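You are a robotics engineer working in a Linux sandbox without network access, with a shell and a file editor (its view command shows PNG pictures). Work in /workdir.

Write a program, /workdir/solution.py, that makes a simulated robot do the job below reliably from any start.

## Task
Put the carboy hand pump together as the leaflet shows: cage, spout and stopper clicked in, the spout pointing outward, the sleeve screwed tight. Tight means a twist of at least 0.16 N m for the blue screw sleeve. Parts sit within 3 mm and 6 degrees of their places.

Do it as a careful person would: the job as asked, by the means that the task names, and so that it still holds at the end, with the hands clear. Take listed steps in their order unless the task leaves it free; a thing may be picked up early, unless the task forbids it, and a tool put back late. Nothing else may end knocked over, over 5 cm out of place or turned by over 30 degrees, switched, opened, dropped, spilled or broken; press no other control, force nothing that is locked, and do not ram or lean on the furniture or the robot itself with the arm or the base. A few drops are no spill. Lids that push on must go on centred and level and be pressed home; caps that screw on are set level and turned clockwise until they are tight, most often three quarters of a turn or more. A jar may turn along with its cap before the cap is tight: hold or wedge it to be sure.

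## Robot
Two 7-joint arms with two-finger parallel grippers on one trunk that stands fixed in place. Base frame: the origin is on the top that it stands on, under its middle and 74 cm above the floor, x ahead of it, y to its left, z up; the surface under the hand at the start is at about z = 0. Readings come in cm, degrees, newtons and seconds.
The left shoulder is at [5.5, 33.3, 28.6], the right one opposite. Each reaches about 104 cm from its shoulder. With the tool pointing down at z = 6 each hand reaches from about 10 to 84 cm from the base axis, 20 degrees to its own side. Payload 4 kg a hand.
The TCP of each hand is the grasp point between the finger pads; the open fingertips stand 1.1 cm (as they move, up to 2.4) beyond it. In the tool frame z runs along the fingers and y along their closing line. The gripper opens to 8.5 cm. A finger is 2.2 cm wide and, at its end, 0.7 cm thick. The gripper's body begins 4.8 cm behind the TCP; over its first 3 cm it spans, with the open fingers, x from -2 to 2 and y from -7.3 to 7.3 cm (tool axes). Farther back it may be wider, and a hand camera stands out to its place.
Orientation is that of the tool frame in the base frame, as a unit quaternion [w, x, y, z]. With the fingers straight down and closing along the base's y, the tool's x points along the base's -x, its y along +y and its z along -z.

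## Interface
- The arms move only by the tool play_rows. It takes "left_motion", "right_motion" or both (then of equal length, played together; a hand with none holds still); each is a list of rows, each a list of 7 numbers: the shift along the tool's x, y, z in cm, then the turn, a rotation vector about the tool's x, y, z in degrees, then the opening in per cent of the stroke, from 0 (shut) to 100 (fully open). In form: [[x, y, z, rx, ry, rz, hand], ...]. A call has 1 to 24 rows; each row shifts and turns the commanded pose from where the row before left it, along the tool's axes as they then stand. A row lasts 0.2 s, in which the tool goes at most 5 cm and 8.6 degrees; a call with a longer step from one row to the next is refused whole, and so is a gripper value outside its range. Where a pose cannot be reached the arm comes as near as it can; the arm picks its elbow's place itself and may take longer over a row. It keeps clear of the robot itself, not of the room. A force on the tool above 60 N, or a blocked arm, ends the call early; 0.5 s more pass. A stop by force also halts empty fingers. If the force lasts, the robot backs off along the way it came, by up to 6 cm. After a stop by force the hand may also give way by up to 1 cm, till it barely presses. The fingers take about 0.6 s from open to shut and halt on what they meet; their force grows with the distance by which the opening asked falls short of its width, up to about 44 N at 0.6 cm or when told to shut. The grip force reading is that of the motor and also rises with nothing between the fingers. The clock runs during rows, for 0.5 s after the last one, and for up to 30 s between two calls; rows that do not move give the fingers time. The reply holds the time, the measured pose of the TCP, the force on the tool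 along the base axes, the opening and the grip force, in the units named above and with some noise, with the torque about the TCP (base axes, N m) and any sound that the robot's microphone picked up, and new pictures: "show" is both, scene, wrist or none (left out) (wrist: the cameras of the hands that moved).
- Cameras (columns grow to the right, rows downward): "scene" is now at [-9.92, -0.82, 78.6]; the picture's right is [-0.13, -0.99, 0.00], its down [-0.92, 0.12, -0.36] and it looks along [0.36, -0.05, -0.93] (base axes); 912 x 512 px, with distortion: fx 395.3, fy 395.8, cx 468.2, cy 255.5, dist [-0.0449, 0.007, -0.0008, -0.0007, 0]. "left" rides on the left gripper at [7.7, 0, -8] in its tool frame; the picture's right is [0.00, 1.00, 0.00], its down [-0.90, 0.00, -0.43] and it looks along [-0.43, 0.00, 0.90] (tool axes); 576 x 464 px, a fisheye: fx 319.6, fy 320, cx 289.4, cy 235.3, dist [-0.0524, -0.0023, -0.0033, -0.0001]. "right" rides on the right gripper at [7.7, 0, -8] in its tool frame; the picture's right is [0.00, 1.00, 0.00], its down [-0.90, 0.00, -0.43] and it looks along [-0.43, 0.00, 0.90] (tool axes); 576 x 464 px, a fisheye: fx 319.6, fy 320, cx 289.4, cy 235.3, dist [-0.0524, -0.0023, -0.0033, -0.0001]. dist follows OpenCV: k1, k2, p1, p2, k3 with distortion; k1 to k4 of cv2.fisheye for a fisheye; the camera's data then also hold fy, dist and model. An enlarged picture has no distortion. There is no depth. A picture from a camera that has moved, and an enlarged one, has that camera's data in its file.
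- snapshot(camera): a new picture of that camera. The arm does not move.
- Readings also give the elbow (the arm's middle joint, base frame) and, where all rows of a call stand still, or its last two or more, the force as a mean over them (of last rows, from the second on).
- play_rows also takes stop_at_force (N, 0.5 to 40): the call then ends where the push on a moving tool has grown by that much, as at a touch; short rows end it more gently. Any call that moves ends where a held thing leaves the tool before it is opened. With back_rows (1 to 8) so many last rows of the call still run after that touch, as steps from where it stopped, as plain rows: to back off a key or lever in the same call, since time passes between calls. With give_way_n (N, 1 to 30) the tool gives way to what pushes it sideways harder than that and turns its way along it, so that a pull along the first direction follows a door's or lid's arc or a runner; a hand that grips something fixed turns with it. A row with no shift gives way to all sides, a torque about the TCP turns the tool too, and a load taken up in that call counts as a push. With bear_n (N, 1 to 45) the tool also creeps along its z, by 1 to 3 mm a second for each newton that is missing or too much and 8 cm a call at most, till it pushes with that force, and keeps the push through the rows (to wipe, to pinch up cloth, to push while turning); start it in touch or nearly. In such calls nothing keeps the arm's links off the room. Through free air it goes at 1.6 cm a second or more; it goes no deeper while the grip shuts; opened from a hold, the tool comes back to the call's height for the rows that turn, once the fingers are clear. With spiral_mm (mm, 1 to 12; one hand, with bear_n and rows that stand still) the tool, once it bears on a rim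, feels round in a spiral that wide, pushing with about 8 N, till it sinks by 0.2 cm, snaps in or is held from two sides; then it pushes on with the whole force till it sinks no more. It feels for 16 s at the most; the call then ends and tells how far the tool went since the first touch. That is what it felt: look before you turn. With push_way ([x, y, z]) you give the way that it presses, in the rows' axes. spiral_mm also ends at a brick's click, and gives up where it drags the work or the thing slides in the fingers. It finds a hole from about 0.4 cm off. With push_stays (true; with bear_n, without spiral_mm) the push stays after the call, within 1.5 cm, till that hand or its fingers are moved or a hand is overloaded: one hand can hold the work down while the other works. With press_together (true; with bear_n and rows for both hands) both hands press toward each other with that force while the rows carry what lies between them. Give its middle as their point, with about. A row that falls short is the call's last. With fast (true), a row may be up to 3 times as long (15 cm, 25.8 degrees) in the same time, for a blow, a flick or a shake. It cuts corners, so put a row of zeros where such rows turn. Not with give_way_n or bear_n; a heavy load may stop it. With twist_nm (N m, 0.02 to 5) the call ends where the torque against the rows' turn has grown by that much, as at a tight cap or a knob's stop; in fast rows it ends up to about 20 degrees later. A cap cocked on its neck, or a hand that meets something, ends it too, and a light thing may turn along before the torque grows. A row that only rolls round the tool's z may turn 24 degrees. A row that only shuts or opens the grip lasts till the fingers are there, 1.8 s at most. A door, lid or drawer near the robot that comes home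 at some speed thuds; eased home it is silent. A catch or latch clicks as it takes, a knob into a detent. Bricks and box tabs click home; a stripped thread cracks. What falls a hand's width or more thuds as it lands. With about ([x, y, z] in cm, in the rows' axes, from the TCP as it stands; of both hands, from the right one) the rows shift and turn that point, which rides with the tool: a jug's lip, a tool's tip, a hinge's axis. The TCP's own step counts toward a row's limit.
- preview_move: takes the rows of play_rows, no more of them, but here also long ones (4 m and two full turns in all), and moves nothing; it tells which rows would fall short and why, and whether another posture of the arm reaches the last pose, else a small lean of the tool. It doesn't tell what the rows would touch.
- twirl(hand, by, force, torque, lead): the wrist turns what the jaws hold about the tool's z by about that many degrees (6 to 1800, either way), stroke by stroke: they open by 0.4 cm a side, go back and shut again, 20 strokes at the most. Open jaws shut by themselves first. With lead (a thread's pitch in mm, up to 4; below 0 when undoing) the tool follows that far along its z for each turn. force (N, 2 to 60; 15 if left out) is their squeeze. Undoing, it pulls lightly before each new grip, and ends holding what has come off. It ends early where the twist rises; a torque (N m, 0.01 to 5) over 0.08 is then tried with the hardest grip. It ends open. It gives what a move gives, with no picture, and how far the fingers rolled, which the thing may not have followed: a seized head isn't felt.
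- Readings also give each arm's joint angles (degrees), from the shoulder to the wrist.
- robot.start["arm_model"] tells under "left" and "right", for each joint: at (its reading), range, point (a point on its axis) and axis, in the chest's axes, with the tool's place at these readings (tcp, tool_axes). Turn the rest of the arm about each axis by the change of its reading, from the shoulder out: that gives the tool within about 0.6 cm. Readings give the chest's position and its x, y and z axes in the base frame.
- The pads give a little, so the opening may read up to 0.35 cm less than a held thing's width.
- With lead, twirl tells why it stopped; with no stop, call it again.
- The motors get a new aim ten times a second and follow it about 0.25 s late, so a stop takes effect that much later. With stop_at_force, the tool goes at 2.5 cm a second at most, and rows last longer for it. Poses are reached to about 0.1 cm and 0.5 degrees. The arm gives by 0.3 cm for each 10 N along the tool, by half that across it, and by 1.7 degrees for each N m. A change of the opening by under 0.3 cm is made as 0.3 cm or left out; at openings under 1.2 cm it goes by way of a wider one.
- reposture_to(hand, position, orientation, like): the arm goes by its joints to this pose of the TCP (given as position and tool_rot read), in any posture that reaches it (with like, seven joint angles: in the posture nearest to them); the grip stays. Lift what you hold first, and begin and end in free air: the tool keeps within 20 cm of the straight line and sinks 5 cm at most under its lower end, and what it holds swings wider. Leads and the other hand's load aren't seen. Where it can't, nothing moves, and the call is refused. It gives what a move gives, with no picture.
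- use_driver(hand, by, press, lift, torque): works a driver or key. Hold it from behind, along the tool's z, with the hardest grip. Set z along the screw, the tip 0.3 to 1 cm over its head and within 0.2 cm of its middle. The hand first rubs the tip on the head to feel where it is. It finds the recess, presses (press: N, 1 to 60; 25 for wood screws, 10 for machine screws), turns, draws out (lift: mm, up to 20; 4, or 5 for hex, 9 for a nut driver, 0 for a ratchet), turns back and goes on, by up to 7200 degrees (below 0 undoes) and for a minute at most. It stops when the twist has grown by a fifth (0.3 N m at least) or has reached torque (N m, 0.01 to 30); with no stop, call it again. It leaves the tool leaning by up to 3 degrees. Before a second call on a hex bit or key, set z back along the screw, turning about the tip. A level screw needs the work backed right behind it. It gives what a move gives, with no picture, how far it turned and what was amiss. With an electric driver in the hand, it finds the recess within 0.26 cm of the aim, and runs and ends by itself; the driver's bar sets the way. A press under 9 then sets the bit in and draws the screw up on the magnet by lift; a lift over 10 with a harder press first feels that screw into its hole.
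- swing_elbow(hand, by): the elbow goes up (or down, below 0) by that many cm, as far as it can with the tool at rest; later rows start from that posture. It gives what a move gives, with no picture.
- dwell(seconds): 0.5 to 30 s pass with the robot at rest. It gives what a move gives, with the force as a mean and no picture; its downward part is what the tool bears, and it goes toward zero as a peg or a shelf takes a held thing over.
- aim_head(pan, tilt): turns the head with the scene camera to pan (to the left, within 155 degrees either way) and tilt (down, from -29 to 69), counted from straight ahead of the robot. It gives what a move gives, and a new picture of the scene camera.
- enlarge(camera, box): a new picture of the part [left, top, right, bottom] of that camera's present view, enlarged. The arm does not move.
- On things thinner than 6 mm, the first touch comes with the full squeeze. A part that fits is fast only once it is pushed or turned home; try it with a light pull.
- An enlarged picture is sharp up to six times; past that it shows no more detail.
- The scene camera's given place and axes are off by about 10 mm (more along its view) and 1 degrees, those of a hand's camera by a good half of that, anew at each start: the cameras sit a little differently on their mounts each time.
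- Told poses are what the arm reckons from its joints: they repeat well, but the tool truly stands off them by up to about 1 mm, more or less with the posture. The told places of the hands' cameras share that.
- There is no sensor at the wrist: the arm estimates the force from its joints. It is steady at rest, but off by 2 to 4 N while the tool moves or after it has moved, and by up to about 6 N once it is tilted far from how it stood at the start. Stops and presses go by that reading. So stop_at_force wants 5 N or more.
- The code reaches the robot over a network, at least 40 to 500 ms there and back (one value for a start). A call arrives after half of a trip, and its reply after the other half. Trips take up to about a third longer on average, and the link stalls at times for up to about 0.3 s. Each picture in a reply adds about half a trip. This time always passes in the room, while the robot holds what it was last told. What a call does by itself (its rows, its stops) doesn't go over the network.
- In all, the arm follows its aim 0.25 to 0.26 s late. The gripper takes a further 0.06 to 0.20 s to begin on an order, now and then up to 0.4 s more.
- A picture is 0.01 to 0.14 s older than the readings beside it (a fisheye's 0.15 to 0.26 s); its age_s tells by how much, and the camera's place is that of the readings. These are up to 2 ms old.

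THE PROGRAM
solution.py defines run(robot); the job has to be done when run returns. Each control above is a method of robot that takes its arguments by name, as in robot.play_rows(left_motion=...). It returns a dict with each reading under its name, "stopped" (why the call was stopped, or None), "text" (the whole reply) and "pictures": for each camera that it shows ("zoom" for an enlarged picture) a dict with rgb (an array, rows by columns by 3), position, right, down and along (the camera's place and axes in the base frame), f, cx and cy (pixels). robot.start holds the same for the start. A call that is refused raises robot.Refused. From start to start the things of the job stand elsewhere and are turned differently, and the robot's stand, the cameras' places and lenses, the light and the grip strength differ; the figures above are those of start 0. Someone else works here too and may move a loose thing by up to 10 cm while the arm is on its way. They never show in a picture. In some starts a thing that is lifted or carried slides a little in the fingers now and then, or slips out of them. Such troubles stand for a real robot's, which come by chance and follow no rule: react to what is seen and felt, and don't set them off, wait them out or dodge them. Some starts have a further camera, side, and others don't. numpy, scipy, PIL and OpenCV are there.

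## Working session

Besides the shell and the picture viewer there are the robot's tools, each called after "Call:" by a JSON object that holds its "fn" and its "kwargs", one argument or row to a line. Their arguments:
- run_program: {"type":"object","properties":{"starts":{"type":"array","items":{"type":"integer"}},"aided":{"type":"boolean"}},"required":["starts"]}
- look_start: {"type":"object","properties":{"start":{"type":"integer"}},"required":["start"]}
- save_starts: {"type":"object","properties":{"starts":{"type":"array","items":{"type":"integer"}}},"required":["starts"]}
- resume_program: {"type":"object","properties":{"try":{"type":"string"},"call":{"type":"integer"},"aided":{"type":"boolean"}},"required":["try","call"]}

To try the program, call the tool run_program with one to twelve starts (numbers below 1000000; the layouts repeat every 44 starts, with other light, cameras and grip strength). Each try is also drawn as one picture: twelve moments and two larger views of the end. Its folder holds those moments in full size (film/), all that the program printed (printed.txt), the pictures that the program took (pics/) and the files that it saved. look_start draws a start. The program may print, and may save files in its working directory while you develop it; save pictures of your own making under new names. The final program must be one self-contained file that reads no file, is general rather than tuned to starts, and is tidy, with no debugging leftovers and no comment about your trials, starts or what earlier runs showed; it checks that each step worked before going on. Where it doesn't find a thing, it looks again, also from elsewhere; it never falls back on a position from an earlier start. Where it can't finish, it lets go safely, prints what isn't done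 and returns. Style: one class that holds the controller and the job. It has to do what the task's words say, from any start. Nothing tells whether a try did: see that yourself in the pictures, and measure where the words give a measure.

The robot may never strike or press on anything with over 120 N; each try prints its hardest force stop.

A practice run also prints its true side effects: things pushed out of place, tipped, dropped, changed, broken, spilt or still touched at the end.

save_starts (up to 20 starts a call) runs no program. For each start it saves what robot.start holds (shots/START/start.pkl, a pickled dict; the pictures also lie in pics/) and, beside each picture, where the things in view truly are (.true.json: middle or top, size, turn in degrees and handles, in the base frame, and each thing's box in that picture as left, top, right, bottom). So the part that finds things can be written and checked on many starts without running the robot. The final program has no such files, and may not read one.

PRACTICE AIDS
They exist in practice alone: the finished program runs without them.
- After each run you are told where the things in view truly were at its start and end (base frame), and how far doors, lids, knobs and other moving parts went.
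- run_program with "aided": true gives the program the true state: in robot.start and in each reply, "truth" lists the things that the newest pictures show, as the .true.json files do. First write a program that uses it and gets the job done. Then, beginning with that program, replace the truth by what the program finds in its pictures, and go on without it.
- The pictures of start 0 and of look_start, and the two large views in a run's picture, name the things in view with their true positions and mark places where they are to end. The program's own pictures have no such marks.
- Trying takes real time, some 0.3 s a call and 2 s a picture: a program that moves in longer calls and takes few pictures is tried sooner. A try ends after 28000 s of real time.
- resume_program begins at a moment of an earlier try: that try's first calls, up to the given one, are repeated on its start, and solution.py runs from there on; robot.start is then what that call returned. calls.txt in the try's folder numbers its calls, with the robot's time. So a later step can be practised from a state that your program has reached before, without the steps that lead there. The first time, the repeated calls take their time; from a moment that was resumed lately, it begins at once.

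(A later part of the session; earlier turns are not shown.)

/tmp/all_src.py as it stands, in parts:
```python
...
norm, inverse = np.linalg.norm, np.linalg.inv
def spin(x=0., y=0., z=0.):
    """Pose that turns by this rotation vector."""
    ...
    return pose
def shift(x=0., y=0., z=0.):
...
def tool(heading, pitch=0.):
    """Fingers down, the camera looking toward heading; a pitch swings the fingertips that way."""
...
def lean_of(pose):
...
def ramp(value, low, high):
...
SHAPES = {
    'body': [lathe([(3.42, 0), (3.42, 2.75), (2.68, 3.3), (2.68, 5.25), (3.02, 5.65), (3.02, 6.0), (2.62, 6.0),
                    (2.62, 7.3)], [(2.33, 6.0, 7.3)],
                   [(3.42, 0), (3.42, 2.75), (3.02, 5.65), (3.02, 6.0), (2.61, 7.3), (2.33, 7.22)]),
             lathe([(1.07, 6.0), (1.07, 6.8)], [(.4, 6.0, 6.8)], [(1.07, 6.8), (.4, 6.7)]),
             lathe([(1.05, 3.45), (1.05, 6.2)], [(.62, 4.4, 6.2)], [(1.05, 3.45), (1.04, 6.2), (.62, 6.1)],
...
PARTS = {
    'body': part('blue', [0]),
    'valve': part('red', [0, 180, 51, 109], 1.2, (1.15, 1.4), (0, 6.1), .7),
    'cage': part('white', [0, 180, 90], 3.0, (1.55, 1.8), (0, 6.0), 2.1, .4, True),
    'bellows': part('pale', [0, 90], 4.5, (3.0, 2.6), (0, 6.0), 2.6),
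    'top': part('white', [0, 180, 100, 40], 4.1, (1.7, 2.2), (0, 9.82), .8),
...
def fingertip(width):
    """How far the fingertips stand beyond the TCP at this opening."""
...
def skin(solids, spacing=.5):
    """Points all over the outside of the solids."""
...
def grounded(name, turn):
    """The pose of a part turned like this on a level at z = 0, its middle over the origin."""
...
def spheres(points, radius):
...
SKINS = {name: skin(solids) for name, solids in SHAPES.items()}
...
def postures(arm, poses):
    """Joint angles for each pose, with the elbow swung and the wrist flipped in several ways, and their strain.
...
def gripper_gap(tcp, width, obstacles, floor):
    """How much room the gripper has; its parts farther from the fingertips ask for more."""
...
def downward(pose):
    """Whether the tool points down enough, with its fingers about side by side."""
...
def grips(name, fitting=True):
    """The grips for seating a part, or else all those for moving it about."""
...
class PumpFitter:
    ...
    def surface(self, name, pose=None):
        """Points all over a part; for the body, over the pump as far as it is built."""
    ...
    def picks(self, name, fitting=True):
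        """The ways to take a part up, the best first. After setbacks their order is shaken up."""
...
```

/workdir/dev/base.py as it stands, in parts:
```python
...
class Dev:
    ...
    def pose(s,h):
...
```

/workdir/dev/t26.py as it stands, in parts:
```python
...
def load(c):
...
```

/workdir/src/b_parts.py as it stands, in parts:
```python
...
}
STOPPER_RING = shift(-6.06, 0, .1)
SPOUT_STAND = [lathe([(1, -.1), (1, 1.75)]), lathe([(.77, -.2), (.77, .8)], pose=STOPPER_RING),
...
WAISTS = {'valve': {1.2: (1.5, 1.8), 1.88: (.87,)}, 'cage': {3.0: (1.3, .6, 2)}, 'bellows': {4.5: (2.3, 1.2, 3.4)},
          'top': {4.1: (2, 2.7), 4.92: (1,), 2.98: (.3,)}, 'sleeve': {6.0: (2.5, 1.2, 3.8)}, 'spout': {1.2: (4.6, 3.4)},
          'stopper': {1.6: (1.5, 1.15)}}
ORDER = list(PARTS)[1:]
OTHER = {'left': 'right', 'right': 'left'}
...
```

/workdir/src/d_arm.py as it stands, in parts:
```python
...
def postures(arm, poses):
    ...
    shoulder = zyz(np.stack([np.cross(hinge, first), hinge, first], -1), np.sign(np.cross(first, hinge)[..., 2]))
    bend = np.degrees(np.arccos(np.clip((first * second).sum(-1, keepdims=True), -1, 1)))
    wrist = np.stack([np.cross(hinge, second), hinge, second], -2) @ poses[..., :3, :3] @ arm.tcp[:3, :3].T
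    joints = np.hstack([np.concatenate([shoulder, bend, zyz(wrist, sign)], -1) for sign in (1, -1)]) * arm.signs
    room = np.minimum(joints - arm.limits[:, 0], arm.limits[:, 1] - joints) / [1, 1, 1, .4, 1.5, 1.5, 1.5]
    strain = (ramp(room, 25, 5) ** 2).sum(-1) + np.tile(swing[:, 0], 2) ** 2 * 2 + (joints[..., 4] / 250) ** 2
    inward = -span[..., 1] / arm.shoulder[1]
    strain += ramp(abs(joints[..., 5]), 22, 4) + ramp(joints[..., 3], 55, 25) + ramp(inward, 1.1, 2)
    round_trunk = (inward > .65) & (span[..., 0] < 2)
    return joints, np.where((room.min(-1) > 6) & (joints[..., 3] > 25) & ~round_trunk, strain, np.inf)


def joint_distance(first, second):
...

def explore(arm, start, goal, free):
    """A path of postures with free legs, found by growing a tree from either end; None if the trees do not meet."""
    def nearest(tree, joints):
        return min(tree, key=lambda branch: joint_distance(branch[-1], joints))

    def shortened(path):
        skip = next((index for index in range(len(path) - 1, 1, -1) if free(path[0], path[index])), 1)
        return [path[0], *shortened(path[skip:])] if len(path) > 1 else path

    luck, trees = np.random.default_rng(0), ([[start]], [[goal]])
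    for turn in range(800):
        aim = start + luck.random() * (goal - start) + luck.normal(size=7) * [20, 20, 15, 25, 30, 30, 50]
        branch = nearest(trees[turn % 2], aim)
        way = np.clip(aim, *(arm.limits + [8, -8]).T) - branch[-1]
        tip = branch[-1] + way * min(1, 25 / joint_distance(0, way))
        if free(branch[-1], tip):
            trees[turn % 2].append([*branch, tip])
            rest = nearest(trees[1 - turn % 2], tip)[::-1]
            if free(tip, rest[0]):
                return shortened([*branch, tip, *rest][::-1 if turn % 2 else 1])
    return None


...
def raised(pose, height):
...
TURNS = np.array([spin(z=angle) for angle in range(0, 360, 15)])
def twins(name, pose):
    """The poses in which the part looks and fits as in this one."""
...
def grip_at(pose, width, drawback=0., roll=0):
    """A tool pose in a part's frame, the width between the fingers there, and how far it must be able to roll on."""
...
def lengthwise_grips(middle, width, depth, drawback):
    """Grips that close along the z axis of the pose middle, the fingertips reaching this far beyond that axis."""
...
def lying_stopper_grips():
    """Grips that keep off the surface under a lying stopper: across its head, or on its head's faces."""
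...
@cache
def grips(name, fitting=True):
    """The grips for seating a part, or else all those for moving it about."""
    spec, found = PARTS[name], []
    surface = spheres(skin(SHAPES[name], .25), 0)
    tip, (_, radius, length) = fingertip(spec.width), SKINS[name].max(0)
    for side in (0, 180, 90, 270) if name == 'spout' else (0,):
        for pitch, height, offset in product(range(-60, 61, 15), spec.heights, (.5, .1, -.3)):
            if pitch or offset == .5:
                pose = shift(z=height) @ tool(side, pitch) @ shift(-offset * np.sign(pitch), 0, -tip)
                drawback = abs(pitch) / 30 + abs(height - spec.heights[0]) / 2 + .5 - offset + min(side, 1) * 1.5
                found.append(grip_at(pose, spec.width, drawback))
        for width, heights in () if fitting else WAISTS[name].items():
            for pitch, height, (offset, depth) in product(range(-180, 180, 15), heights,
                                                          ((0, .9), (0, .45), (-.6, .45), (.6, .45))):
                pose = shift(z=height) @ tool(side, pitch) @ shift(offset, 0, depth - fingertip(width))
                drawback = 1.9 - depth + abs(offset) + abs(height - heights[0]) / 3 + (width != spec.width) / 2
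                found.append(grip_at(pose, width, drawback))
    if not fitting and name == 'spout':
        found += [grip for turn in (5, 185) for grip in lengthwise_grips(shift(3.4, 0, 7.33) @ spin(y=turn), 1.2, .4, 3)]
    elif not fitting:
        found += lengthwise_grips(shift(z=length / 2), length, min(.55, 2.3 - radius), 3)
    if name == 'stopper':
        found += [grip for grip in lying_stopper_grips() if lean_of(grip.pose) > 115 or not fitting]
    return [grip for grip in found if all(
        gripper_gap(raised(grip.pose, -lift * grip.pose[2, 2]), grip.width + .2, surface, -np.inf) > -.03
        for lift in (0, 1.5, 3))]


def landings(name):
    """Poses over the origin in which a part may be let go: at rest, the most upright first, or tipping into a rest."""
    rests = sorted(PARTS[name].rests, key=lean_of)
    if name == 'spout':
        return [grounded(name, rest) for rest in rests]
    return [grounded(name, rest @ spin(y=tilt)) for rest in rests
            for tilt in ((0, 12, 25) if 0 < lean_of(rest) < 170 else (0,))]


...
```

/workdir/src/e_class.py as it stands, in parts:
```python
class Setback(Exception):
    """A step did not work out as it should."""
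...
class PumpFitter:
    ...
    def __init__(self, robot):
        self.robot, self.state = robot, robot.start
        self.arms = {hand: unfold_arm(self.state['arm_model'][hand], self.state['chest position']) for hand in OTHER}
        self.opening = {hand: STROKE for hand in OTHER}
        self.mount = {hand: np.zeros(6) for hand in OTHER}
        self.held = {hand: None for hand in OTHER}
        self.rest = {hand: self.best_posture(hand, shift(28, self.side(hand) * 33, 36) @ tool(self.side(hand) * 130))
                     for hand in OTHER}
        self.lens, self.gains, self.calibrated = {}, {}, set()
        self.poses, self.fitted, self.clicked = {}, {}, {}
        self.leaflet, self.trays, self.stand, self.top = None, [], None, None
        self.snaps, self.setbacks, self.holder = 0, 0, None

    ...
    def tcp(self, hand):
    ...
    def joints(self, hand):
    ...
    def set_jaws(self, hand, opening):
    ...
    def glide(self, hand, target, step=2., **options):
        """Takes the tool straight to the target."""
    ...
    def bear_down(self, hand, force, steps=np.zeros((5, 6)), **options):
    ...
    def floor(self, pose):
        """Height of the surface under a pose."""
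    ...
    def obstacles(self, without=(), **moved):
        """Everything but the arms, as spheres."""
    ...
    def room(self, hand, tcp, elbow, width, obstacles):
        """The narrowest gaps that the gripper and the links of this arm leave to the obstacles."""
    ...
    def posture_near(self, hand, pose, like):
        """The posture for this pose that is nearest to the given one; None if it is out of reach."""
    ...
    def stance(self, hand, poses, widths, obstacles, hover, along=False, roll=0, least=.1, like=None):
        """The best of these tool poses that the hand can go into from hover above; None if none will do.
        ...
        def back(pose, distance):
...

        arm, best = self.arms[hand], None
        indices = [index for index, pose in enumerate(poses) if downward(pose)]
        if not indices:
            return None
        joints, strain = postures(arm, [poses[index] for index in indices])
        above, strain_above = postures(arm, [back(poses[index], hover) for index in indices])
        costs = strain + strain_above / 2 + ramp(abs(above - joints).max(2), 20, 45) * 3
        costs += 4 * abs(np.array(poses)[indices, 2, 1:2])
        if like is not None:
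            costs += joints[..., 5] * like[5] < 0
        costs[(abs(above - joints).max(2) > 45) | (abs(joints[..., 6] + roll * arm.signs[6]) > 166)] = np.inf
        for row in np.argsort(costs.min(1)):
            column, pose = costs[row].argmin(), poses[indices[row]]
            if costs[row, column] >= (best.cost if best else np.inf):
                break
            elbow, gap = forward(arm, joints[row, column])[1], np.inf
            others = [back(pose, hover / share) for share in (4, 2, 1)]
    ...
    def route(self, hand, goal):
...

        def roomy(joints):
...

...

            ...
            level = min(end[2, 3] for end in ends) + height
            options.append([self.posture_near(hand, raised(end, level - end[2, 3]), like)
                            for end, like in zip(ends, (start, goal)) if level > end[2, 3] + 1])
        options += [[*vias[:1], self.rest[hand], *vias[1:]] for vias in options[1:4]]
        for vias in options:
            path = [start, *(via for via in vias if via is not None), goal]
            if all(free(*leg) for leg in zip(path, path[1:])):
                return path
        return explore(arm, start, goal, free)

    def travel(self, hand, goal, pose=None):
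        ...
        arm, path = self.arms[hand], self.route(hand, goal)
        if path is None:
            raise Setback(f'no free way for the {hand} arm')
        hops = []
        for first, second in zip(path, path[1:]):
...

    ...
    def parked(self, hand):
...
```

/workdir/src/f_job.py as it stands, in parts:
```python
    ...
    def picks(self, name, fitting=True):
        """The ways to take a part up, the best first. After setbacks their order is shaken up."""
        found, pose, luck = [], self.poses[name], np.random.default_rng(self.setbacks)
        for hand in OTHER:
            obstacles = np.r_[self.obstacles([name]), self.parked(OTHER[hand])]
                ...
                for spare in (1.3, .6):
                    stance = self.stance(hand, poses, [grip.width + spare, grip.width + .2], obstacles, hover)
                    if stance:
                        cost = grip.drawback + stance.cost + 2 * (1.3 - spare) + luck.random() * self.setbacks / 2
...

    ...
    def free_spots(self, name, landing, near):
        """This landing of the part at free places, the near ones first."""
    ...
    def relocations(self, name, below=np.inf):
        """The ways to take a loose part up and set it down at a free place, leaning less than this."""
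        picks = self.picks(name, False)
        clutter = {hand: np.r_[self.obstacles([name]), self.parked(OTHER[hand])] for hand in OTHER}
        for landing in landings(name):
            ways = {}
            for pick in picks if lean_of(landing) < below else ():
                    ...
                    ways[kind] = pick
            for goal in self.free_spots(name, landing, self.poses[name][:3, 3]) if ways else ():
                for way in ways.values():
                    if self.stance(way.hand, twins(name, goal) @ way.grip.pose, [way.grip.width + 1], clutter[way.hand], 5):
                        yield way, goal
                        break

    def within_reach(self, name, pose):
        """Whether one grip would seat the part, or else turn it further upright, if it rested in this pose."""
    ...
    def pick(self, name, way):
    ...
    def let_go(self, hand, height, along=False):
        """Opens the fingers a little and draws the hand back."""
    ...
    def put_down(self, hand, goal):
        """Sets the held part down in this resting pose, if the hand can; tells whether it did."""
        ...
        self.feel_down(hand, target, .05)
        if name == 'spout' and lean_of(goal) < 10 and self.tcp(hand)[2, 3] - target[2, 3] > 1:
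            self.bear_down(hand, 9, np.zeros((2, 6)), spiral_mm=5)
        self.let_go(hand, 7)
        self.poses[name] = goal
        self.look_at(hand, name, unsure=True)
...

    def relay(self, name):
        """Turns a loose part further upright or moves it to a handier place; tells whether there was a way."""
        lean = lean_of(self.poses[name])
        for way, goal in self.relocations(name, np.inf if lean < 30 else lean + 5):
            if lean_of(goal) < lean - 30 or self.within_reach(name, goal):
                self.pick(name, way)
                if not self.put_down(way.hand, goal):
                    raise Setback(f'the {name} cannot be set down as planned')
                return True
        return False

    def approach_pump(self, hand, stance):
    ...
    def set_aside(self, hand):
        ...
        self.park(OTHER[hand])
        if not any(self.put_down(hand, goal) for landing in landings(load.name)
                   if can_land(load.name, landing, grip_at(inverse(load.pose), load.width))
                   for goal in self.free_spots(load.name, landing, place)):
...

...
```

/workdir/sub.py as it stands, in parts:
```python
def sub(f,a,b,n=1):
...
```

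```bash
cd /workdir/dev; cat > t27.py <<'E'
from t26 import *
s,name=load('g')
G=[g for g in grips('spout') if abs(g.pose[0,1])>.9]
print(len(G),[(g.pose[:3,3].round(1).tolist(),round(180-lean_of(g.pose))) for g in G if lean_of(g.pose)<140])
pump=spheres(s.surface('body',np.eye(4)),.03); sp=spheres(skin(SHAPES['spout'],.25),0)
seat=PARTS['spout'].seat
for pitch in (45,52,60,65):
  for h in (2.4,2.8,3.2,3.6,4.4):
    print(pitch,h,[(off,dep,round(gripper_gap(seat@(P:=shift(z=h)@tool(90,pitch)@shift(-off,0,dep-fingertip(1.2))),2.1,pump,0),2),round(gripper_gap(P,1.4,sp,-99),2),round(gripper_gap(P,2.2,sp,-99),2)) for off in (0,) for dep in (0,.45,.9)])
print(len(s.picks(name)))
E
python3 t27.py | sed 's/np.float64//g'
```

```text
4 [([0.0, 2.2, 4.5], 60), ([-0.0, -2.2, 4.5], 60), ([-0.0, -2.2, 4.5], 60), ([0.0, 2.2, 4.5], 60)]
45 2.4 [(0, 0, (-0.86), (-0.16), (0.2)), (0, 0.45, (-0.99), (-0.2), (0.18)), (0, 0.9, (-1.11), (-0.25), (0.15))]
45 2.8 [(0, 0, (-0.84), (-0.03), (0.27)), (0, 0.45, (-1.03), (-0.17), (0.2)), (0, 0.9, (-1.11), (-0.22), (0.15))]
45 3.2 [(0, 0, (-0.79), (0.05), (0.42)), (0, 0.45, (-1.07), (-0.08), (0.23)), (0, 0.9, (-1.11), (-0.2), (0.2))]
45 3.6 [(0, 0, (-0.56), (0.05), (0.4)), (0, 0.45, (-0.79), (0.05), (0.12)), (0, 0.9, (-1.11), (-0.09), (-0.06))]
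45 4.4 [(0, 0, (-0.27), (0.01), (0.32)), (0, 0.45, (-0.45), (0.01), (0.18)), (0, 0.9, (-0.79), (-0.19), (-0.18))]
52 2.4 [(0, 0, (-0.64), (-0.17), (0.2)), (0, 0.45, (-0.75), (-0.2), (0.18)), (0, 0.9, (-1.02), (-0.25), (0.15))]
52 2.8 [(0, 0, (-0.68), (-0.08), (0.25)), (0, 0.45, (-0.75), (-0.2), (0.2)), (0, 0.9, (-1.05), (-0.22), (0.15))]
52 3.2 [(0, 0, (-0.72), (0.05), (0.36)), (0, 0.45, (-0.75), (-0.14), (0.21)), (0, 0.9, (-1.01), (-0.2), (0.18))]
52 3.6 [(0, 0, (-0.47), (0.05), (0.45)), (0, 0.45, (-0.79), (0.05), (0.26)), (0, 0.9, (-0.96), (-0.15), (0.2))]
52 4.4 [(0, 0, (-0.17), (0.05), (0.43)), (0, 0.45, (-0.43), (0.05), (0.43)), (0, 0.9, (-0.79), (0.05), (0.15))]
60 2.4 [(0, 0, (-0.39), (-0.17), (0.2)), (0, 0.45, (-0.66), (-0.2), (0.18)), (0, 0.9, (-0.75), (-0.25), (0.15))]
60 2.8 [(0, 0, (-0.35), (-0.08), (0.23)), (0, 0.45, (-0.69), (-0.2), (0.2)), (0, 0.9, (-0.75), (-0.22), (0.15))]
60 3.2 [(0, 0, (-0.35), (0.01), (0.32)), (0, 0.45, (-0.68), (-0.17), (0.2)), (0, 0.9, (-0.75), (-0.2), (0.18))]
60 3.6 [(0, 0, (-0.39), (0.06), (0.43)), (0, 0.45, (-0.63), (0.05), (0.24)), (0, 0.9, (-0.75), (-0.1), (0.2))]
60 4.4 [(0, 0, (-0.12), (0.05), (0.45)), (0, 0.45, (-0.39), (0.05), (0.45)), (0, 0.9, (-0.75), (0.05), (0.45))]
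65 2.4 [(0, 0, (-0.31), (-0.17), (0.2)), (0, 0.45, (-0.48), (-0.2), (0.18)), (0, 0.9, (-0.75), (-0.25), (0.15))]
65 2.8 [(0, 0, (-0.33), (-0.08), (0.23)), (0, 0.45, (-0.43), (-0.2), (0.2)), (0, 0.9, (-0.75), (-0.22), (0.15))]
65 3.2 [(0, 0, (-0.35), (-0.07), (0.27)), (0, 0.45, (-0.39), (-0.17), (0.2)), (0, 0.9, (-0.75), (-0.22), (0.16))]
65 3.6 [(0, 0, (-0.35), (0.1), (0.39)), (0, 0.45, (-0.42), (0.05), (0.22)), (0, 0.9, (-0.73), (-0.11), (0.2))]
65 4.4 [(0, 0, (-0.05), (0.08), (0.46)), (0, 0.45, (-0.37), (0.05), (0.45)), (0, 0.9, (-0.73), (0.05), (0.45))]
2
```

```bash
cd /workdir; cp -r src src_030; grep -h WALL runs/030_start*/log.txt | sed 's/.*total/total/' | tr '\n' ' '; cat dev/t19.py; cat sub.py; grep -n "let_go\|WAISTS" src/*.py | cut -c1-170
```

```text
total 1576 cpu 185 total 1285 cpu 165 total 1205 cpu 141 total 2879 cpu 1047 total 1157 cpu 109 total 1347 cpu 166 total 1270 cpu 100 total 1227 cpu 91 total 1358 cpu 116 total 1246 cpu 152 total 1580 cpu 227 total 1410 cpu 140 from t17 import *
case('027_start0',482,'right',[1,38,0,114,-1,58,-1],[127,55,18,97,43,65,-144],[2.23,0,2.24])
case('027_start2',475,'left',[64,58,0,62,-35,55,-89],[55,24,-36,136,87,36,52],[.14,0,3.74])
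def sub(f,a,b,n=1):
    f='/workdir/'+f; s=open(f).read(); assert s.count(a)>=1,(f,a); assert n==0 or s.count(a)==n,(f,a,s.count(a)); open(f,'w').write(s.replace(a,b))
src/b_parts.py:46:WAISTS = {'valve': {1.2: (1.5, 1.8), 1.88: (.87,)}, 'cage': {3.0: (1.3, .6, 2)}, 'bellows': {4.5: (2.3, 1.2, 3.4)},
src/d_arm.py:179:        for width, heights in () if fitting else WAISTS[name].items():
src/f_job.py:186:    def let_go(self, hand, height, along=False):
src/f_job.py:206:        self.let_go(hand, 7)
src/f_job.py:248:            self.let_go(hand, 6, along=True)
src/f_job.py:422:        self.let_go(hand, 6)
src/f_job.py:440:            self.let_go(hand, 6)
src/f_job.py:458:                self.let_go(hand, 7, along=True)
src/f_job.py:526:        self.let_go(hand, max(4, np.ptp(SKINS[name][:, 2]) - spec.heights[0] + 2))
src/f_job.py:584:            self.let_go(hand, 14)
```

```bash
cd /workdir; cat > e1.py <<'E'
from sub import sub
# routes
sub('src/d_arm.py','''def explore(arm, start, goal, free):
    """A path of postures with free legs, found by growing a tree from either end; None if the trees do not meet."""
''','''def explore(arm, start, goal, hints, free):
    """A path of postures with free legs, found by growing a tree from either end; None if the trees do not meet."""
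''')
sub('src/d_arm.py','''    for turn in range(800):
        aim = start + luck.random() * (goal - start) + luck.normal(size=7) * [20, 20, 15, 25, 30, 30, 50]
''','''    for turn in range(1500):
        first, second = luck.choice([start, goal, *hints], 2)
        aim = first + luck.random() * (second - first) + luck.normal(size=7) * [20, 20, 15, 25, 30, 30, 50]
''')
sub('src/d_arm.py','''    round_trunk = (inward > .65) & (span[..., 0] < 2)
    return joints, np.where((room.min(-1) > 6) & (joints[..., 3] > 25) & ~round_trunk, strain, np.inf)
''','''    round_trunk = ramp(inward, .3, .65) * (span[..., 0] < 2)
    allowed = (room.min(-1) > 6) & (joints[..., 3] > 25) & (round_trunk < 1)
    return joints, np.where(allowed, strain + 2 * round_trunk, np.inf)
''')
sub('src/e_class.py','''            options.append([self.posture_near(hand, raised(end, level - end[2, 3]), like)
                            for end, like in zip(ends, (start, goal)) if level > end[2, 3] + 1])
''','''            vias = [self.posture_near(hand, raised(end, level - end[2, 3]), like)
                    for end, like in zip(ends, (start, goal)) if level > end[2, 3] + 1]
            options.append([via for via in vias if via is not None])
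''')
sub('src/e_class.py','''            path = [start, *(via for via in vias if via is not None), goal]
''','''            path = [start, *vias, goal]
''')
sub('src/e_class.py','''        return explore(arm, start, goal, free)
''','''        return explore(arm, start, goal, sum(options, []), free)
''')
sub('src/e_class.py','''        if path is None:
            raise Setback(f'no free way''','''        if path is None:
            self.barred[hand].append(goal)
            raise Setback(f'no free way''')
sub('src/e_class.py','''        self.held = {hand: None for hand in OTHER}
''','''        self.held = {hand: None for hand in OTHER}
        self.barred = {hand: [] for hand in OTHER}
''')
sub('src/e_class.py','''        costs += 4 * abs(np.array(poses)[indices, 2, 1:2])
''','''        costs += 4 * abs(np.array(poses)[indices, 2, 1:2])
        costs += sum(3 * (joint_distance(goal, above) < 60) for goal in self.barred[hand])
''')
# grips
sub('src/d_arm.py','''@cache
def grips(name, fitting=True):
    """The grips for seating a part, or else all those for moving it about."""
    spec, found = PARTS[name], []
    surface = spheres(skin(SHAPES[name], .25), 0)
    tip, (_, radius, length) = fingertip(spec.width), SKINS[name].max(0)
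    for side in (0, 180, 90, 270) if name == 'spout' else (0,):
        for pitch, height, offset in product(range(-60, 61, 15), spec.heights, (.5, .1, -.3)):
            if pitch or offset == .5:
                pose = shift(z=height) @ tool(side, pitch) @ shift(-offset * np.sign(pitch), 0, -tip)
                drawback = abs(pitch) / 30 + abs(height - spec.heights[0]) / 2 + .5 - offset + min(side, 1) * 1.5
                found.append(grip_at(pose, spec.width, drawback))
        for width, heights in () if fitting else WAISTS[name].items():
            for pitch, height, (offset, depth) in product(range(-180, 180, 15), heights,
                                                          ((0, .9), (0, .45), (-.6, .45), (.6, .45))):
                pose = shift(z=height) @ tool(side, pitch) @ shift(offset, 0, depth - fingertip(width))
                drawback = 1.9 - depth + abs(offset) + abs(height - heights[0]) / 3 + (width != spec.width) / 2
                found.append(grip_at(pose, width, drawback))
    if not fitting and name == 'spout':
        found += [grip for turn in (5, 185) for grip in lengthwise_grips(shift(3.4, 0, 7.33) @ spin(y=turn), 1.2, .4, 3)]
    elif not fitting:
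        found += lengthwise_grips(shift(z=length / 2), length, min(.55, 2.3 - radius), 3)
    if name == 'stopper':
        found += [grip for grip in lying_stopper_grips() if lean_of(grip.pose) > 115 or not fitting]
    return [grip for grip in found if all(
        gripper_gap(raised(grip.pose, -lift * grip.pose[2, 2]), grip.width + .2, surface, -np.inf) > -.03
        for lift in (0, 1.5, 3))]
''','''def waist_grips(axis, width, heights, drawback):
    """Grips that close across the z axis of the pose axis, at these heights on it."""
    bites = (0, .9), (0, .45), (-.6, .45), (.6, .45), (0, .2)
    return [grip_at(axis @ shift(z=height) @ tool(0, pitch) @ shift(offset, 0, depth - fingertip(width)), width,
                    drawback + .45 / depth + abs(offset) + abs(height - heights[0]) / 3)
            for pitch, height, (offset, depth) in product(range(-180, 180, 15), heights, bites)]


def moving_grips(name):
    """Grips that are good only for moving a part about."""
    if name == 'spout':
        found = [grip for turn in TURNS for grip in waist_grips(turn, 1.2, (4.6, 3.7), .5)
                 + waist_grips(SPOUT_ARCH @ turn, 1.2, (0, -1, 1), 2)]
        return [grip for grip in found if abs(grip.pose[1, 2]) > .8]
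    _, radius, length = SKINS[name].max(0)
    found = [grip for width, heights in WAISTS[name].items()
             for grip in waist_grips(np.eye(4), width, heights, .5 if width == PARTS[name].width else 1)]
    return found + lengthwise_grips(shift(z=length / 2), length, min(.55, 2.3 - radius), 3)


@cache
def grips(name, fitting=True):
    """The grips for seating a part, or else all those for moving it about."""
    spec, found = PARTS[name], [] if fitting else moving_grips(name)
    surface, sides = spheres(skin(SHAPES[name], .25), 0), (0, 180) if name == 'spout' else (0,)
    for side, pitch, height, offset in product(sides, range(-60, 61, 15), spec.heights, (.5, .1, -.3)):
        if pitch or offset == .5:
            pose = shift(z=height) @ tool(side, pitch) @ shift(-offset * np.sign(pitch), 0, -fingertip(spec.width))
            drawback = abs(pitch) / 30 + abs(height - spec.heights[0]) / 2 + .5 - offset + side / 120
            found.append(grip_at(pose, spec.width, drawback))
    if name == 'stopper':
        found += [grip for grip in lying_stopper_grips() if lean_of(grip.pose) > 115 or not fitting]
    return [grip for grip in found if all(
        gripper_gap(raised(grip.pose, -lift * grip.pose[2, 2]) if fitting else grip.pose @ shift(z=-lift),
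                    grip.width + .2, surface, -np.inf) > -.03 for lift in (0, 1.5, 3))]
''')
sub('src/b_parts.py',''' 'sleeve': {6.0: (2.5, 1.2, 3.8)}, 'spout': {1.2: (4.6, 3.4)},
          'stopper': {1.6: (1.5, 1.15)}}''',''' 'sleeve': {6.0: (2.5, 1.2, 3.8)},
          'stopper': {1.6: (1.5, 1.15)}}''')
sub('src/b_parts.py','''STOPPER_RING = ''','''SPOUT_ARCH = shift(3.4, 0, 7.33) @ spin(y=95)
STOPPER_RING = ''')
# letting go
sub('src/f_job.py','''    def let_go(self, hand, height, along=False):
        """Opens the fingers a little and draws the hand back."""
        self.set_jaws(hand, self.width(hand) + 1)
        self.held[hand] = None
        self.glide(hand, self.tcp(hand) @ shift(z=-height) if along else raised(self.tcp(hand), height), 1.5)
''','''    def let_go(self, hand, height=0, back=0):
        """Opens the fingers a little, draws the hand back along them and then up."""
        self.set_jaws(hand, self.width(hand) + 1)
        self.held[hand] = None
        if back:
            self.glide(hand, self.tcp(hand) @ shift(z=-back), 1.5)
        if height:
            self.glide(hand, raised(self.tcp(hand), height), 1.5)
''')
sub('src/f_job.py','self.let_go(hand, 6, along=True)','self.let_go(hand, back=6)')
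sub('src/f_job.py','self.let_go(hand, 7, along=True)','self.let_go(hand, back=7)')
sub('src/f_job.py','''        if name == 'spout' and lean_of(goal) < 10 and self.tcp(hand)[2, 3] - target[2, 3] > 1:
            self.bear_down(hand, 9, np.zeros((2, 6)), spiral_mm=5)
        self.let_go(hand, 7)
''','''        in_stand = name == 'spout' and lean_of(goal) < 10
        if in_stand and self.tcp(hand)[2, 3] - target[2, 3] > 1:
            self.bear_down(hand, 9, np.zeros((2, 6)), spiral_mm=5)
        self.let_go(hand, 6, back=3.5 * in_stand)
''')
# picks and relays
sub('src/f_job.py','''        """The ways to take a part up, the best first. After setbacks their order is shaken up."""
        found, pose, luck = [], self.poses[name], np.random.default_rng(self.setbacks)
''','''        """The ways to take a part up, the best first. After setbacks, tighter ones count and the order is shaken."""
        found, pose, luck = [], self.poses[name], np.random.default_rng(self.setbacks)
        pose = raised(pose, max(0, self.floor(pose) - self.surface(name)[:, 2].min()))
''')
sub('src/f_job.py','''                    stance = self.stance(hand, poses, [grip.width + spare, grip.width + .2], obstacles, hover)
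''','''                    stance = self.stance(hand, poses, [grip.width + spare, grip.width + .2], obstacles, hover,
                                         least=.1 - .3 * ramp(self.setbacks, 1, 5))
''')
sub('src/f_job.py','''        picks = self.picks(name, False)
        clutter = {hand: np.r_[self.obstacles([name]), self.parked(OTHER[hand])] for hand in OTHER}
        for landing in landings(name):
''','''        pose, picks = self.poses[name], self.picks(name, False)
        clutter = {hand: np.r_[self.obstacles([name]), self.parked(OTHER[hand])] for hand in OTHER}
        for landing in landings(name, pose):
''')
sub('src/f_job.py','''            for goal in self.free_spots(name, landing, self.poses[name][:3, 3]) if ways else ():
                for way in ways.values():
                    if self.stance(way.hand, twins(name, goal) @ way.grip.pose, [way.grip.width + 1], clutter[way.hand], 5):
                        yield way, goal
                        break
''','''            for goal in self.free_spots(name, landing, pose[:3, 3]) if ways else ():
                for way in ways.values():
                    widths = way.grip.width + 1, way.grip.width + .1
                    if self.stance(way.hand, twins(name, goal) @ way.grip.pose, widths, clutter[way.hand], 5):
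                        yield way, goal
                        break
''')
sub('src/d_arm.py','''def landings(name):
    """Poses over the origin in which a part may be let go: at rest, the most upright first, or tipping into a rest."""
    rests = sorted(PARTS[name].rests, key=lean_of)
    if name == 'spout':
        return [grounded(name, rest) for rest in rests]
    return [grounded(name, rest @ spin(y=tilt)) for rest in rests
            for tilt in ((0, 12, 25) if 0 < lean_of(rest) < 170 else (0,))]
''','''def landings(name, pose):
    """Poses over the origin in which a part may be let go.

    First come its rests and poses that tip into them, from the most upright on; last, it is turned as in this pose.
    """
    found = [grounded(name, rest @ spin(y=tilt)) for rest in sorted(PARTS[name].rests, key=lean_of)
             for tilt in ((0, 12, 25) if 0 < lean_of(rest) < 170 and name != 'spout' else (0,))]
    return [*found, raised(grounded(name, shift(*-pose[:3, 3]) @ pose), .2)]
''')
sub('src/f_job.py','''        lean = lean_of(self.poses[name])
        for way, goal in self.relocations(name, np.inf if lean < 30 else lean + 5):
            if lean_of(goal) < lean - 30 or self.within_reach(name, goal):
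                self.pick(name, way)
                if not self.put_down(way.hand, goal):
                    raise Setback(f'the {name} cannot be set down as planned')
                return True
        return False
''','''        pose, lean, choice = self.poses[name], lean_of(self.poses[name]), None
        for way, goal in self.relocations(name, np.inf if lean < 30 else lean + 5):
            if norm(goal[:3, 3] - pose[:3, 3]) < 3 and goal[:3, 2] @ pose[:3, 2] > .9:
                continue
            choice = choice or (way, goal)
            if lean_of(goal) < lean - 30 or self.within_reach(name, goal):
                choice = way, goal
                break
        if choice:
            way, goal = choice
            self.pick(name, way)
            if not self.put_down(way.hand, goal):
                raise Setback(f'the {name} cannot be set down as planned')
        return choice is not None
''')
sub('src/f_job.py','''for landing in landings(load.name)
''','''for landing in landings(load.name, self.tcp(hand) @ load.pose)
''')
E
python3 e1.py; cd dev; python3 t25.py | tail -3 | cut -c1-300; python3 t26.py abcdefg | cut -c1-150; cat t22.py
```

```text
[array([ 51,  52,   0,  80, -33,  61, 124]), array([ 17.78, -16.14,   6.17, 120.37,  10.46,  84.92,  -0.16]), array([126.35,  -3.67,  13.27, 132.6 ,  36.94,  86.43,  34.15]), array([123.92,  35.04,  -4.67, 135.57,  34.74,  71.05,  32.62]), array([137.,  45.,   0., 137.,  47.,  59.,  -1.])]
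[array([ 51,  52,   0,  80, -33,  61, 124]), array([  0.  , -12.78,   0.  , 107.7 ,   0.  ,  85.09,  49.99])]
[array([  0.  , -12.78,   0.  , 107.7 ,   0.  ,  85.09,  49.99]), array([ 52.89, -23.76, -31.83, 106.41,  40.27,  95.98,  73.55]), array([ 86.58,   4.13, -45.13, 126.9 ,  32.08,  88.54,  52.77]), array([144.48,  35.97,   7.48, 137.  ,  24.7 ,  60.95,  32.72]), array([137.,  45.,   0., 137.,  47.,  5
== a spout [ 38.07 -37.92   1.12] lean 95 x-axis z 0.22 lowest 0.02
1590 grips 18 picks [('r', np.float64(4.2), array([ 0.5, -2.1,  5.2])), ('r', np.float64(4.3), array([ 0.5, -2.1,  5.2])), ('r', np.float64(4.6), arra
120 relocs 12.3
== b spout [ 44.91 -16.51   0.82] lean 94 x-axis z 0.22 lowest -0.2
1590 grips 62 picks [('l', np.float64(5.5), array([3.4, 1.9, 7.8])), ('r', np.float64(5.6), array([3.4, 1.9, 7.8])), ('l', np.float64(5.7), array([4.4
169 relocs 7.3
== c spout [ 43.67 -18.61   2.92] lean 108 x-axis z -0.04 lowest -0.13
1590 grips 64 picks [('r', np.float64(4.0), array([-0. , -2. ,  3.2])), ('r', np.float64(4.0), array([-0. , -2. ,  3.2])), ('r', np.float64(4.0), arra
187 relocs 7.8
== d spout [ 27.05 -29.47   1.42] lean 93 x-axis z 0.0 lowest 0.4
1590 grips 0 picks [] 2.4
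0 relocs 4.8
== e spout [ 40.48 -28.14   3.17] lean 112 x-axis z 0.11 lowest -0.07
1590 grips 36 picks [('r', np.float64(6.2), array([3.4, 2.1, 6.8])), ('r', np.float64(6.4), array([2.4, 2.1, 6.8])), ('r', np.float64(6.5), array([3.4
171 relocs 9.4
== f valve [27.04 21.4   0.69] lean 51 x-axis z -0.78 lowest 0.4
180 grips 0 picks [] 3.2
0 relocs 6.2
== g spout [ 44.81 -44.04   0.97] lean 93 x-axis z -0.0 lowest -0.06
1590 grips 94 picks [('r', np.float64(2.2), array([0. , 2. , 4.6])), ('r', np.float64(2.2), array([0. , 2. , 4.6])), ('r', np.float64(2.4), array([0. 
131 relocs 6.3
# relay chains offline: every part in every rest pose
from rp import *
import time
from multiprocessing import Pool
def settle(s,n,g):
    if n=='spout' or lean_of(g)<1: return g
    r=max((r for r in PARTS[n].rests if lean_of(r)<lean_of(g)+1),key=lean_of); p=shift(*carry(g,MIDDLES[n])[:2])
    return raised(p@spin(z=np.degrees(np.arctan2(g[1,2],g[0,2])))@grounded(n,r),s.floor(p))
def job(a):
    run,name,rest,seed=a
    F=sorted(glob.glob(f'/workdir/runs/{run}/state_*.pkl'),key=lambda f:int(f.split('_')[-1][:-4]))
    for f in F:
        st=pickle.load(open(f,'rb'))
        if len(st['fitted'])==ORDER.index(name): break
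    s=fitter(run,int(f.split('_')[-1][:-4])); rng=np.random.default_rng([seed,rest,len(name)]); t=time.time()
    s.poses.setdefault(name,np.eye(4))
    O=s.obstacles([name]); O=O[O[:,2]<8]
    while True:
        p=np.r_[rng.uniform(20,40),rng.uniform(-38,28),0]
        G=[g for g in s.guesses(name,p) if abs(lean_of(g)-rest)<1]; P=spin()@G[rng.integers(len(G))]
        P=nudge(P,np.r_[0,0,0,0,0,rng.uniform(-7,7)])
        if sphere_gap(spheres(s.surface(name,P),0),O)>float(os.environ.get('GAP',1.5)) and s.on_table(p): break
    s.poses[name]=P; chain=[f'{lean_of(P):.0f}@{p[:2].round()}']
    cur=[0]
    s.pick=lambda n,way: cur.append(n) or chain.append(f'({n[:3]} {way.hand[0]} p{180-lean_of(way.grip.pose):.0f} l{180-lean_of(way.stance.pose):.0f} w{way.grip.width})')
    def put(h,goal): s.poses[cur[-1]]=settle(s,cur[-1],goal); chain.append(f'{lean_of(goal):.0f}'); return True
    s.take_pump=lambda h,st:chain.append(f'[ROOM {h[0]} l{180-lean_of(st.pose):.0f}]') or h
    s.glide=s.let_go=s.look_at=lambda *a,**k:0
    s.put_down=put; ok=False
    try:
        for _ in range(int(os.environ.get('N',6))):
            pl=s.plan(name,s.picks(name))
            if pl: s.pick(name,pl.option); ok=True; break
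            gaps = {each: cdist(s.surface(name)[:,:2], s.surface(each)[:,:2]).min() for each in s.poses}
            if not any(s.make_room(name) if each=='body' else s.relay(each) for each in sorted(gaps, key=gaps.get) if gaps[each] < 5):
                O=s.obstacles([name]); D=cdist(s.surface(name),O[:,:3]).min(0); chain.append(f'STUCK near {O[D.argmin()]} {D.min():.1f} body {cdist(s.surface(name),s.surface("body")).min():.1f} picks {len(s.picks(name,False))}'); break
    except Setback as e: chain.append(str(e))
    print('ok  ' if ok else 'FAIL',name,' '.join(chain),f'{time.time()-t:.0f}s',flush=True)
if __name__=='__main__':
    J=[]
    for spec in sys.argv[2:]:
        name,*rests=spec.split(':')
        for r in rests:
            for k in range(*map(int,sys.argv[1].split(':'))): J.append((['027_start0','027_start3','027_start18','027_start5'][k%4],name,int(r),k))
    Pool(2).map(job,J,1)
```

```bash
cd /workdir/dev; cat > t27.py <<'E'
from t26 import *
for c in 'df':
    s,name=load(c); P=s.poses[name]; print({k:(v[:3,3],round(lean_of(v))) for k,v in s.poses.items()},s.stand[:3,3],[t[:3,3] for t in s.trays])
    O=s.obstacles([name]); R=[]
    for g in grips(name,False):
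        for T in twins(name,P)@g.pose:
            if downward(T):
                gap=gripper_gap(T,g.width+.6,O,s.floor(T)-.1); R.append((gap,gripper_gap(T,g.width+.6,O,-99),T,g))
    R.sort(key=lambda r:-r[0])
    for r in R[:5]: print(round(r[0],2),round(r[1],2),r[2][:3,3],r[2][:3,2],[round(gripper_gap(raised(r[2],h),r[3].width+.6,O,0),2) for h in (1,2,4)],[np.isfinite(postures(s.arms[h],[r[2]])[1]).any() for h in OTHER])
    for s.setbacks in (2,3,5): print(s.setbacks,len(s.picks(name,False)))
E
python3 t27.py | sed 's/np.float64//g'
```

```text
{'body': (array([27.2 , -7.16,  0.04]), 0), 'stopper': (array([ 31.45, -33.6 ,   1.2 ]), 90), 'spout': (array([ 27.05, -29.47,   1.42]), 93)} [ 28.25 -37.14   0.51] [array([ 29.5, -32.5,   0. ]), array([29.5, 14. ,  0. ])]
-0.1 -0.1 [ 27.92 -32.63   3.31] [ 0.32 -0.08 -0.95] [(0.57), (1.53), (3.0)] [np.True_, np.False_]
-0.1 -0.1 [ 27.92 -32.63   3.31] [ 0.32 -0.08 -0.95] [(0.57), (1.53), (3.0)] [np.True_, np.False_]
-0.11 -0.11 [ 28.42 -32.4    3.38] [ 0.09 -0.19 -0.98] [(0.35), (1.32), (3.0)] [np.True_, np.False_]
-0.11 -0.11 [ 28.42 -32.4    3.38] [ 0.09 -0.19 -0.98] [(0.35), (1.32), (3.0)] [np.True_, np.False_]
-0.16 -0.16 [ 28.2  -33.12   3.11] [ 0.21  0.16 -0.96] [(0.16), (1.07), (2.68)] [np.False_, np.False_]
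2 0
3 0
5 4
{'body': (array([30.42,  1.2 ,  0.  ]), 0), 'sleeve': (array([ 34.66, -17.35,   0.44]), 0), 'bellows': (array([35.01, 30.62,  0.34]), 0), 'top': (array([ 22.24, -14.6 ,   0.44]), 0), 'spout': (array([ 27.52, -24.22,   0.5 ]), 0), 'cage': (array([21.8 , 27.1 ,  0.38]), 0), 'stopper': (array([ 24.15, -23.59,   1.19]), 90), 'valve': (array([27.04, 21.4 ,  0.69]), 51)} [ 27.52 -24.22   0.5 ] [array([28.5, 28.5,  0. ]), array([ 29.5, -19.5,   0. ])]
0.1 0.1 [26.43 21.29  3.35] [ 0.14 -0.22 -0.96] [(0.7), (1.61), (3.0)] [np.False_, np.True_]
0.1 0.1 [26.43 21.29  3.35] [ 0.14 -0.22 -0.96] [(0.7), (1.61), (3.0)] [np.False_, np.True_]
0.09 0.09 [26.28 21.02  3.67] [-0.04 -0.66 -0.75] [(0.92), (1.74), (3.0)] [np.False_, np.False_]
0.09 0.09 [26.28 21.02  3.67] [-0.04 -0.66 -0.75] [(0.51), (0.6), (1.75)] [np.False_, np.False_]
0.08 0.08 [26.1  20.54  3.8 ] [ 0.05 -0.46 -0.89] [(0.97), (1.86), (3.0)] [np.False_, np.True_]
2 8
3 21
5 56
```

```bash
cd /workdir/dev; GAP=1 timeout 560 python3 t22.py 14 spout:93 | cut -c1-200
```

```text
ok   spout 93@[ 40. -29.] (spo r p60 l33 w1.2) 0 (spo r p15 l15 w1.2) 10s
ok   spout 93@[32. 28.] (spo r p60 l33 w1.2) 0 (spo r p15 l15 w1.2) 3s
ok   spout 93@[ 37. -14.] (spo r p90 l15 w1.2) 93 (spo r p60 l33 w1.2) 0 (spo r p15 l15 w1.2) 21s
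ok   spout 93@[29. 13.] (spo l p90 l3 w1.2) 93 (spo l p60 l33 w1.2) 0 (spo r p15 l15 w1.2) 17s
ok   spout 93@[ 36. -13.] (spo r p90 l3 w1.2) 93 (spo r p60 l33 w1.2) 0 (spo r p15 l15 w1.2) 44s
ok   spout 93@[ 22. -15.] (spo l p91 l15 w1.2) 93 (spo l p60 l33 w1.2) 0 (spo r p15 l15 w1.2) 25s
ok   spout 93@[21. 13.] (spo r p60 l33 w1.2) 0 (spo r p15 l15 w1.2) 3s
ok   spout 93@[25. 20.] (spo l p90 l3 w1.2) 93 (spo l p60 l33 w1.2) 0 (spo r p15 l15 w1.2) 16s
ok   spout 93@[24. -2.] (spo r p60 l33 w1.2) 0 (spo r p15 l15 w1.2) 8s
ok   spout 93@[32.  6.] (spo l p90 l3 w1.2) 93 (spo r p60 l33 w1.2) 0 (spo r p15 l15 w1.2) 38s
ok   spout 93@[35. -2.] (spo l p90 l3 w1.2) 93 (spo r p60 l33 w1.2) 0 (spo r p15 l15 w1.2) 31s
ok   spout 93@[21. 12.] (spo r p89 l16 w1.2) 93 (spo r p60 l33 w1.2) 0 (spo r p15 l15 w1.2) 12s
ok   spout 93@[35. 17.] (spo r p60 l33 w1.2) 0 (spo r p15 l15 w1.2) 4s
ok   spout 93@[31.  3.] (spo l p90 l3 w1.2) 93 (spo l p60 l33 w1.2) 0 (spo r p15 l15 w1.2) 17s
```

```bash
cd /workdir; python3 mk.py -x dev/x_drop.py; python3 -c "
import ast;ast.parse(open('solution.py').read())"
```

```text
(no output)
```

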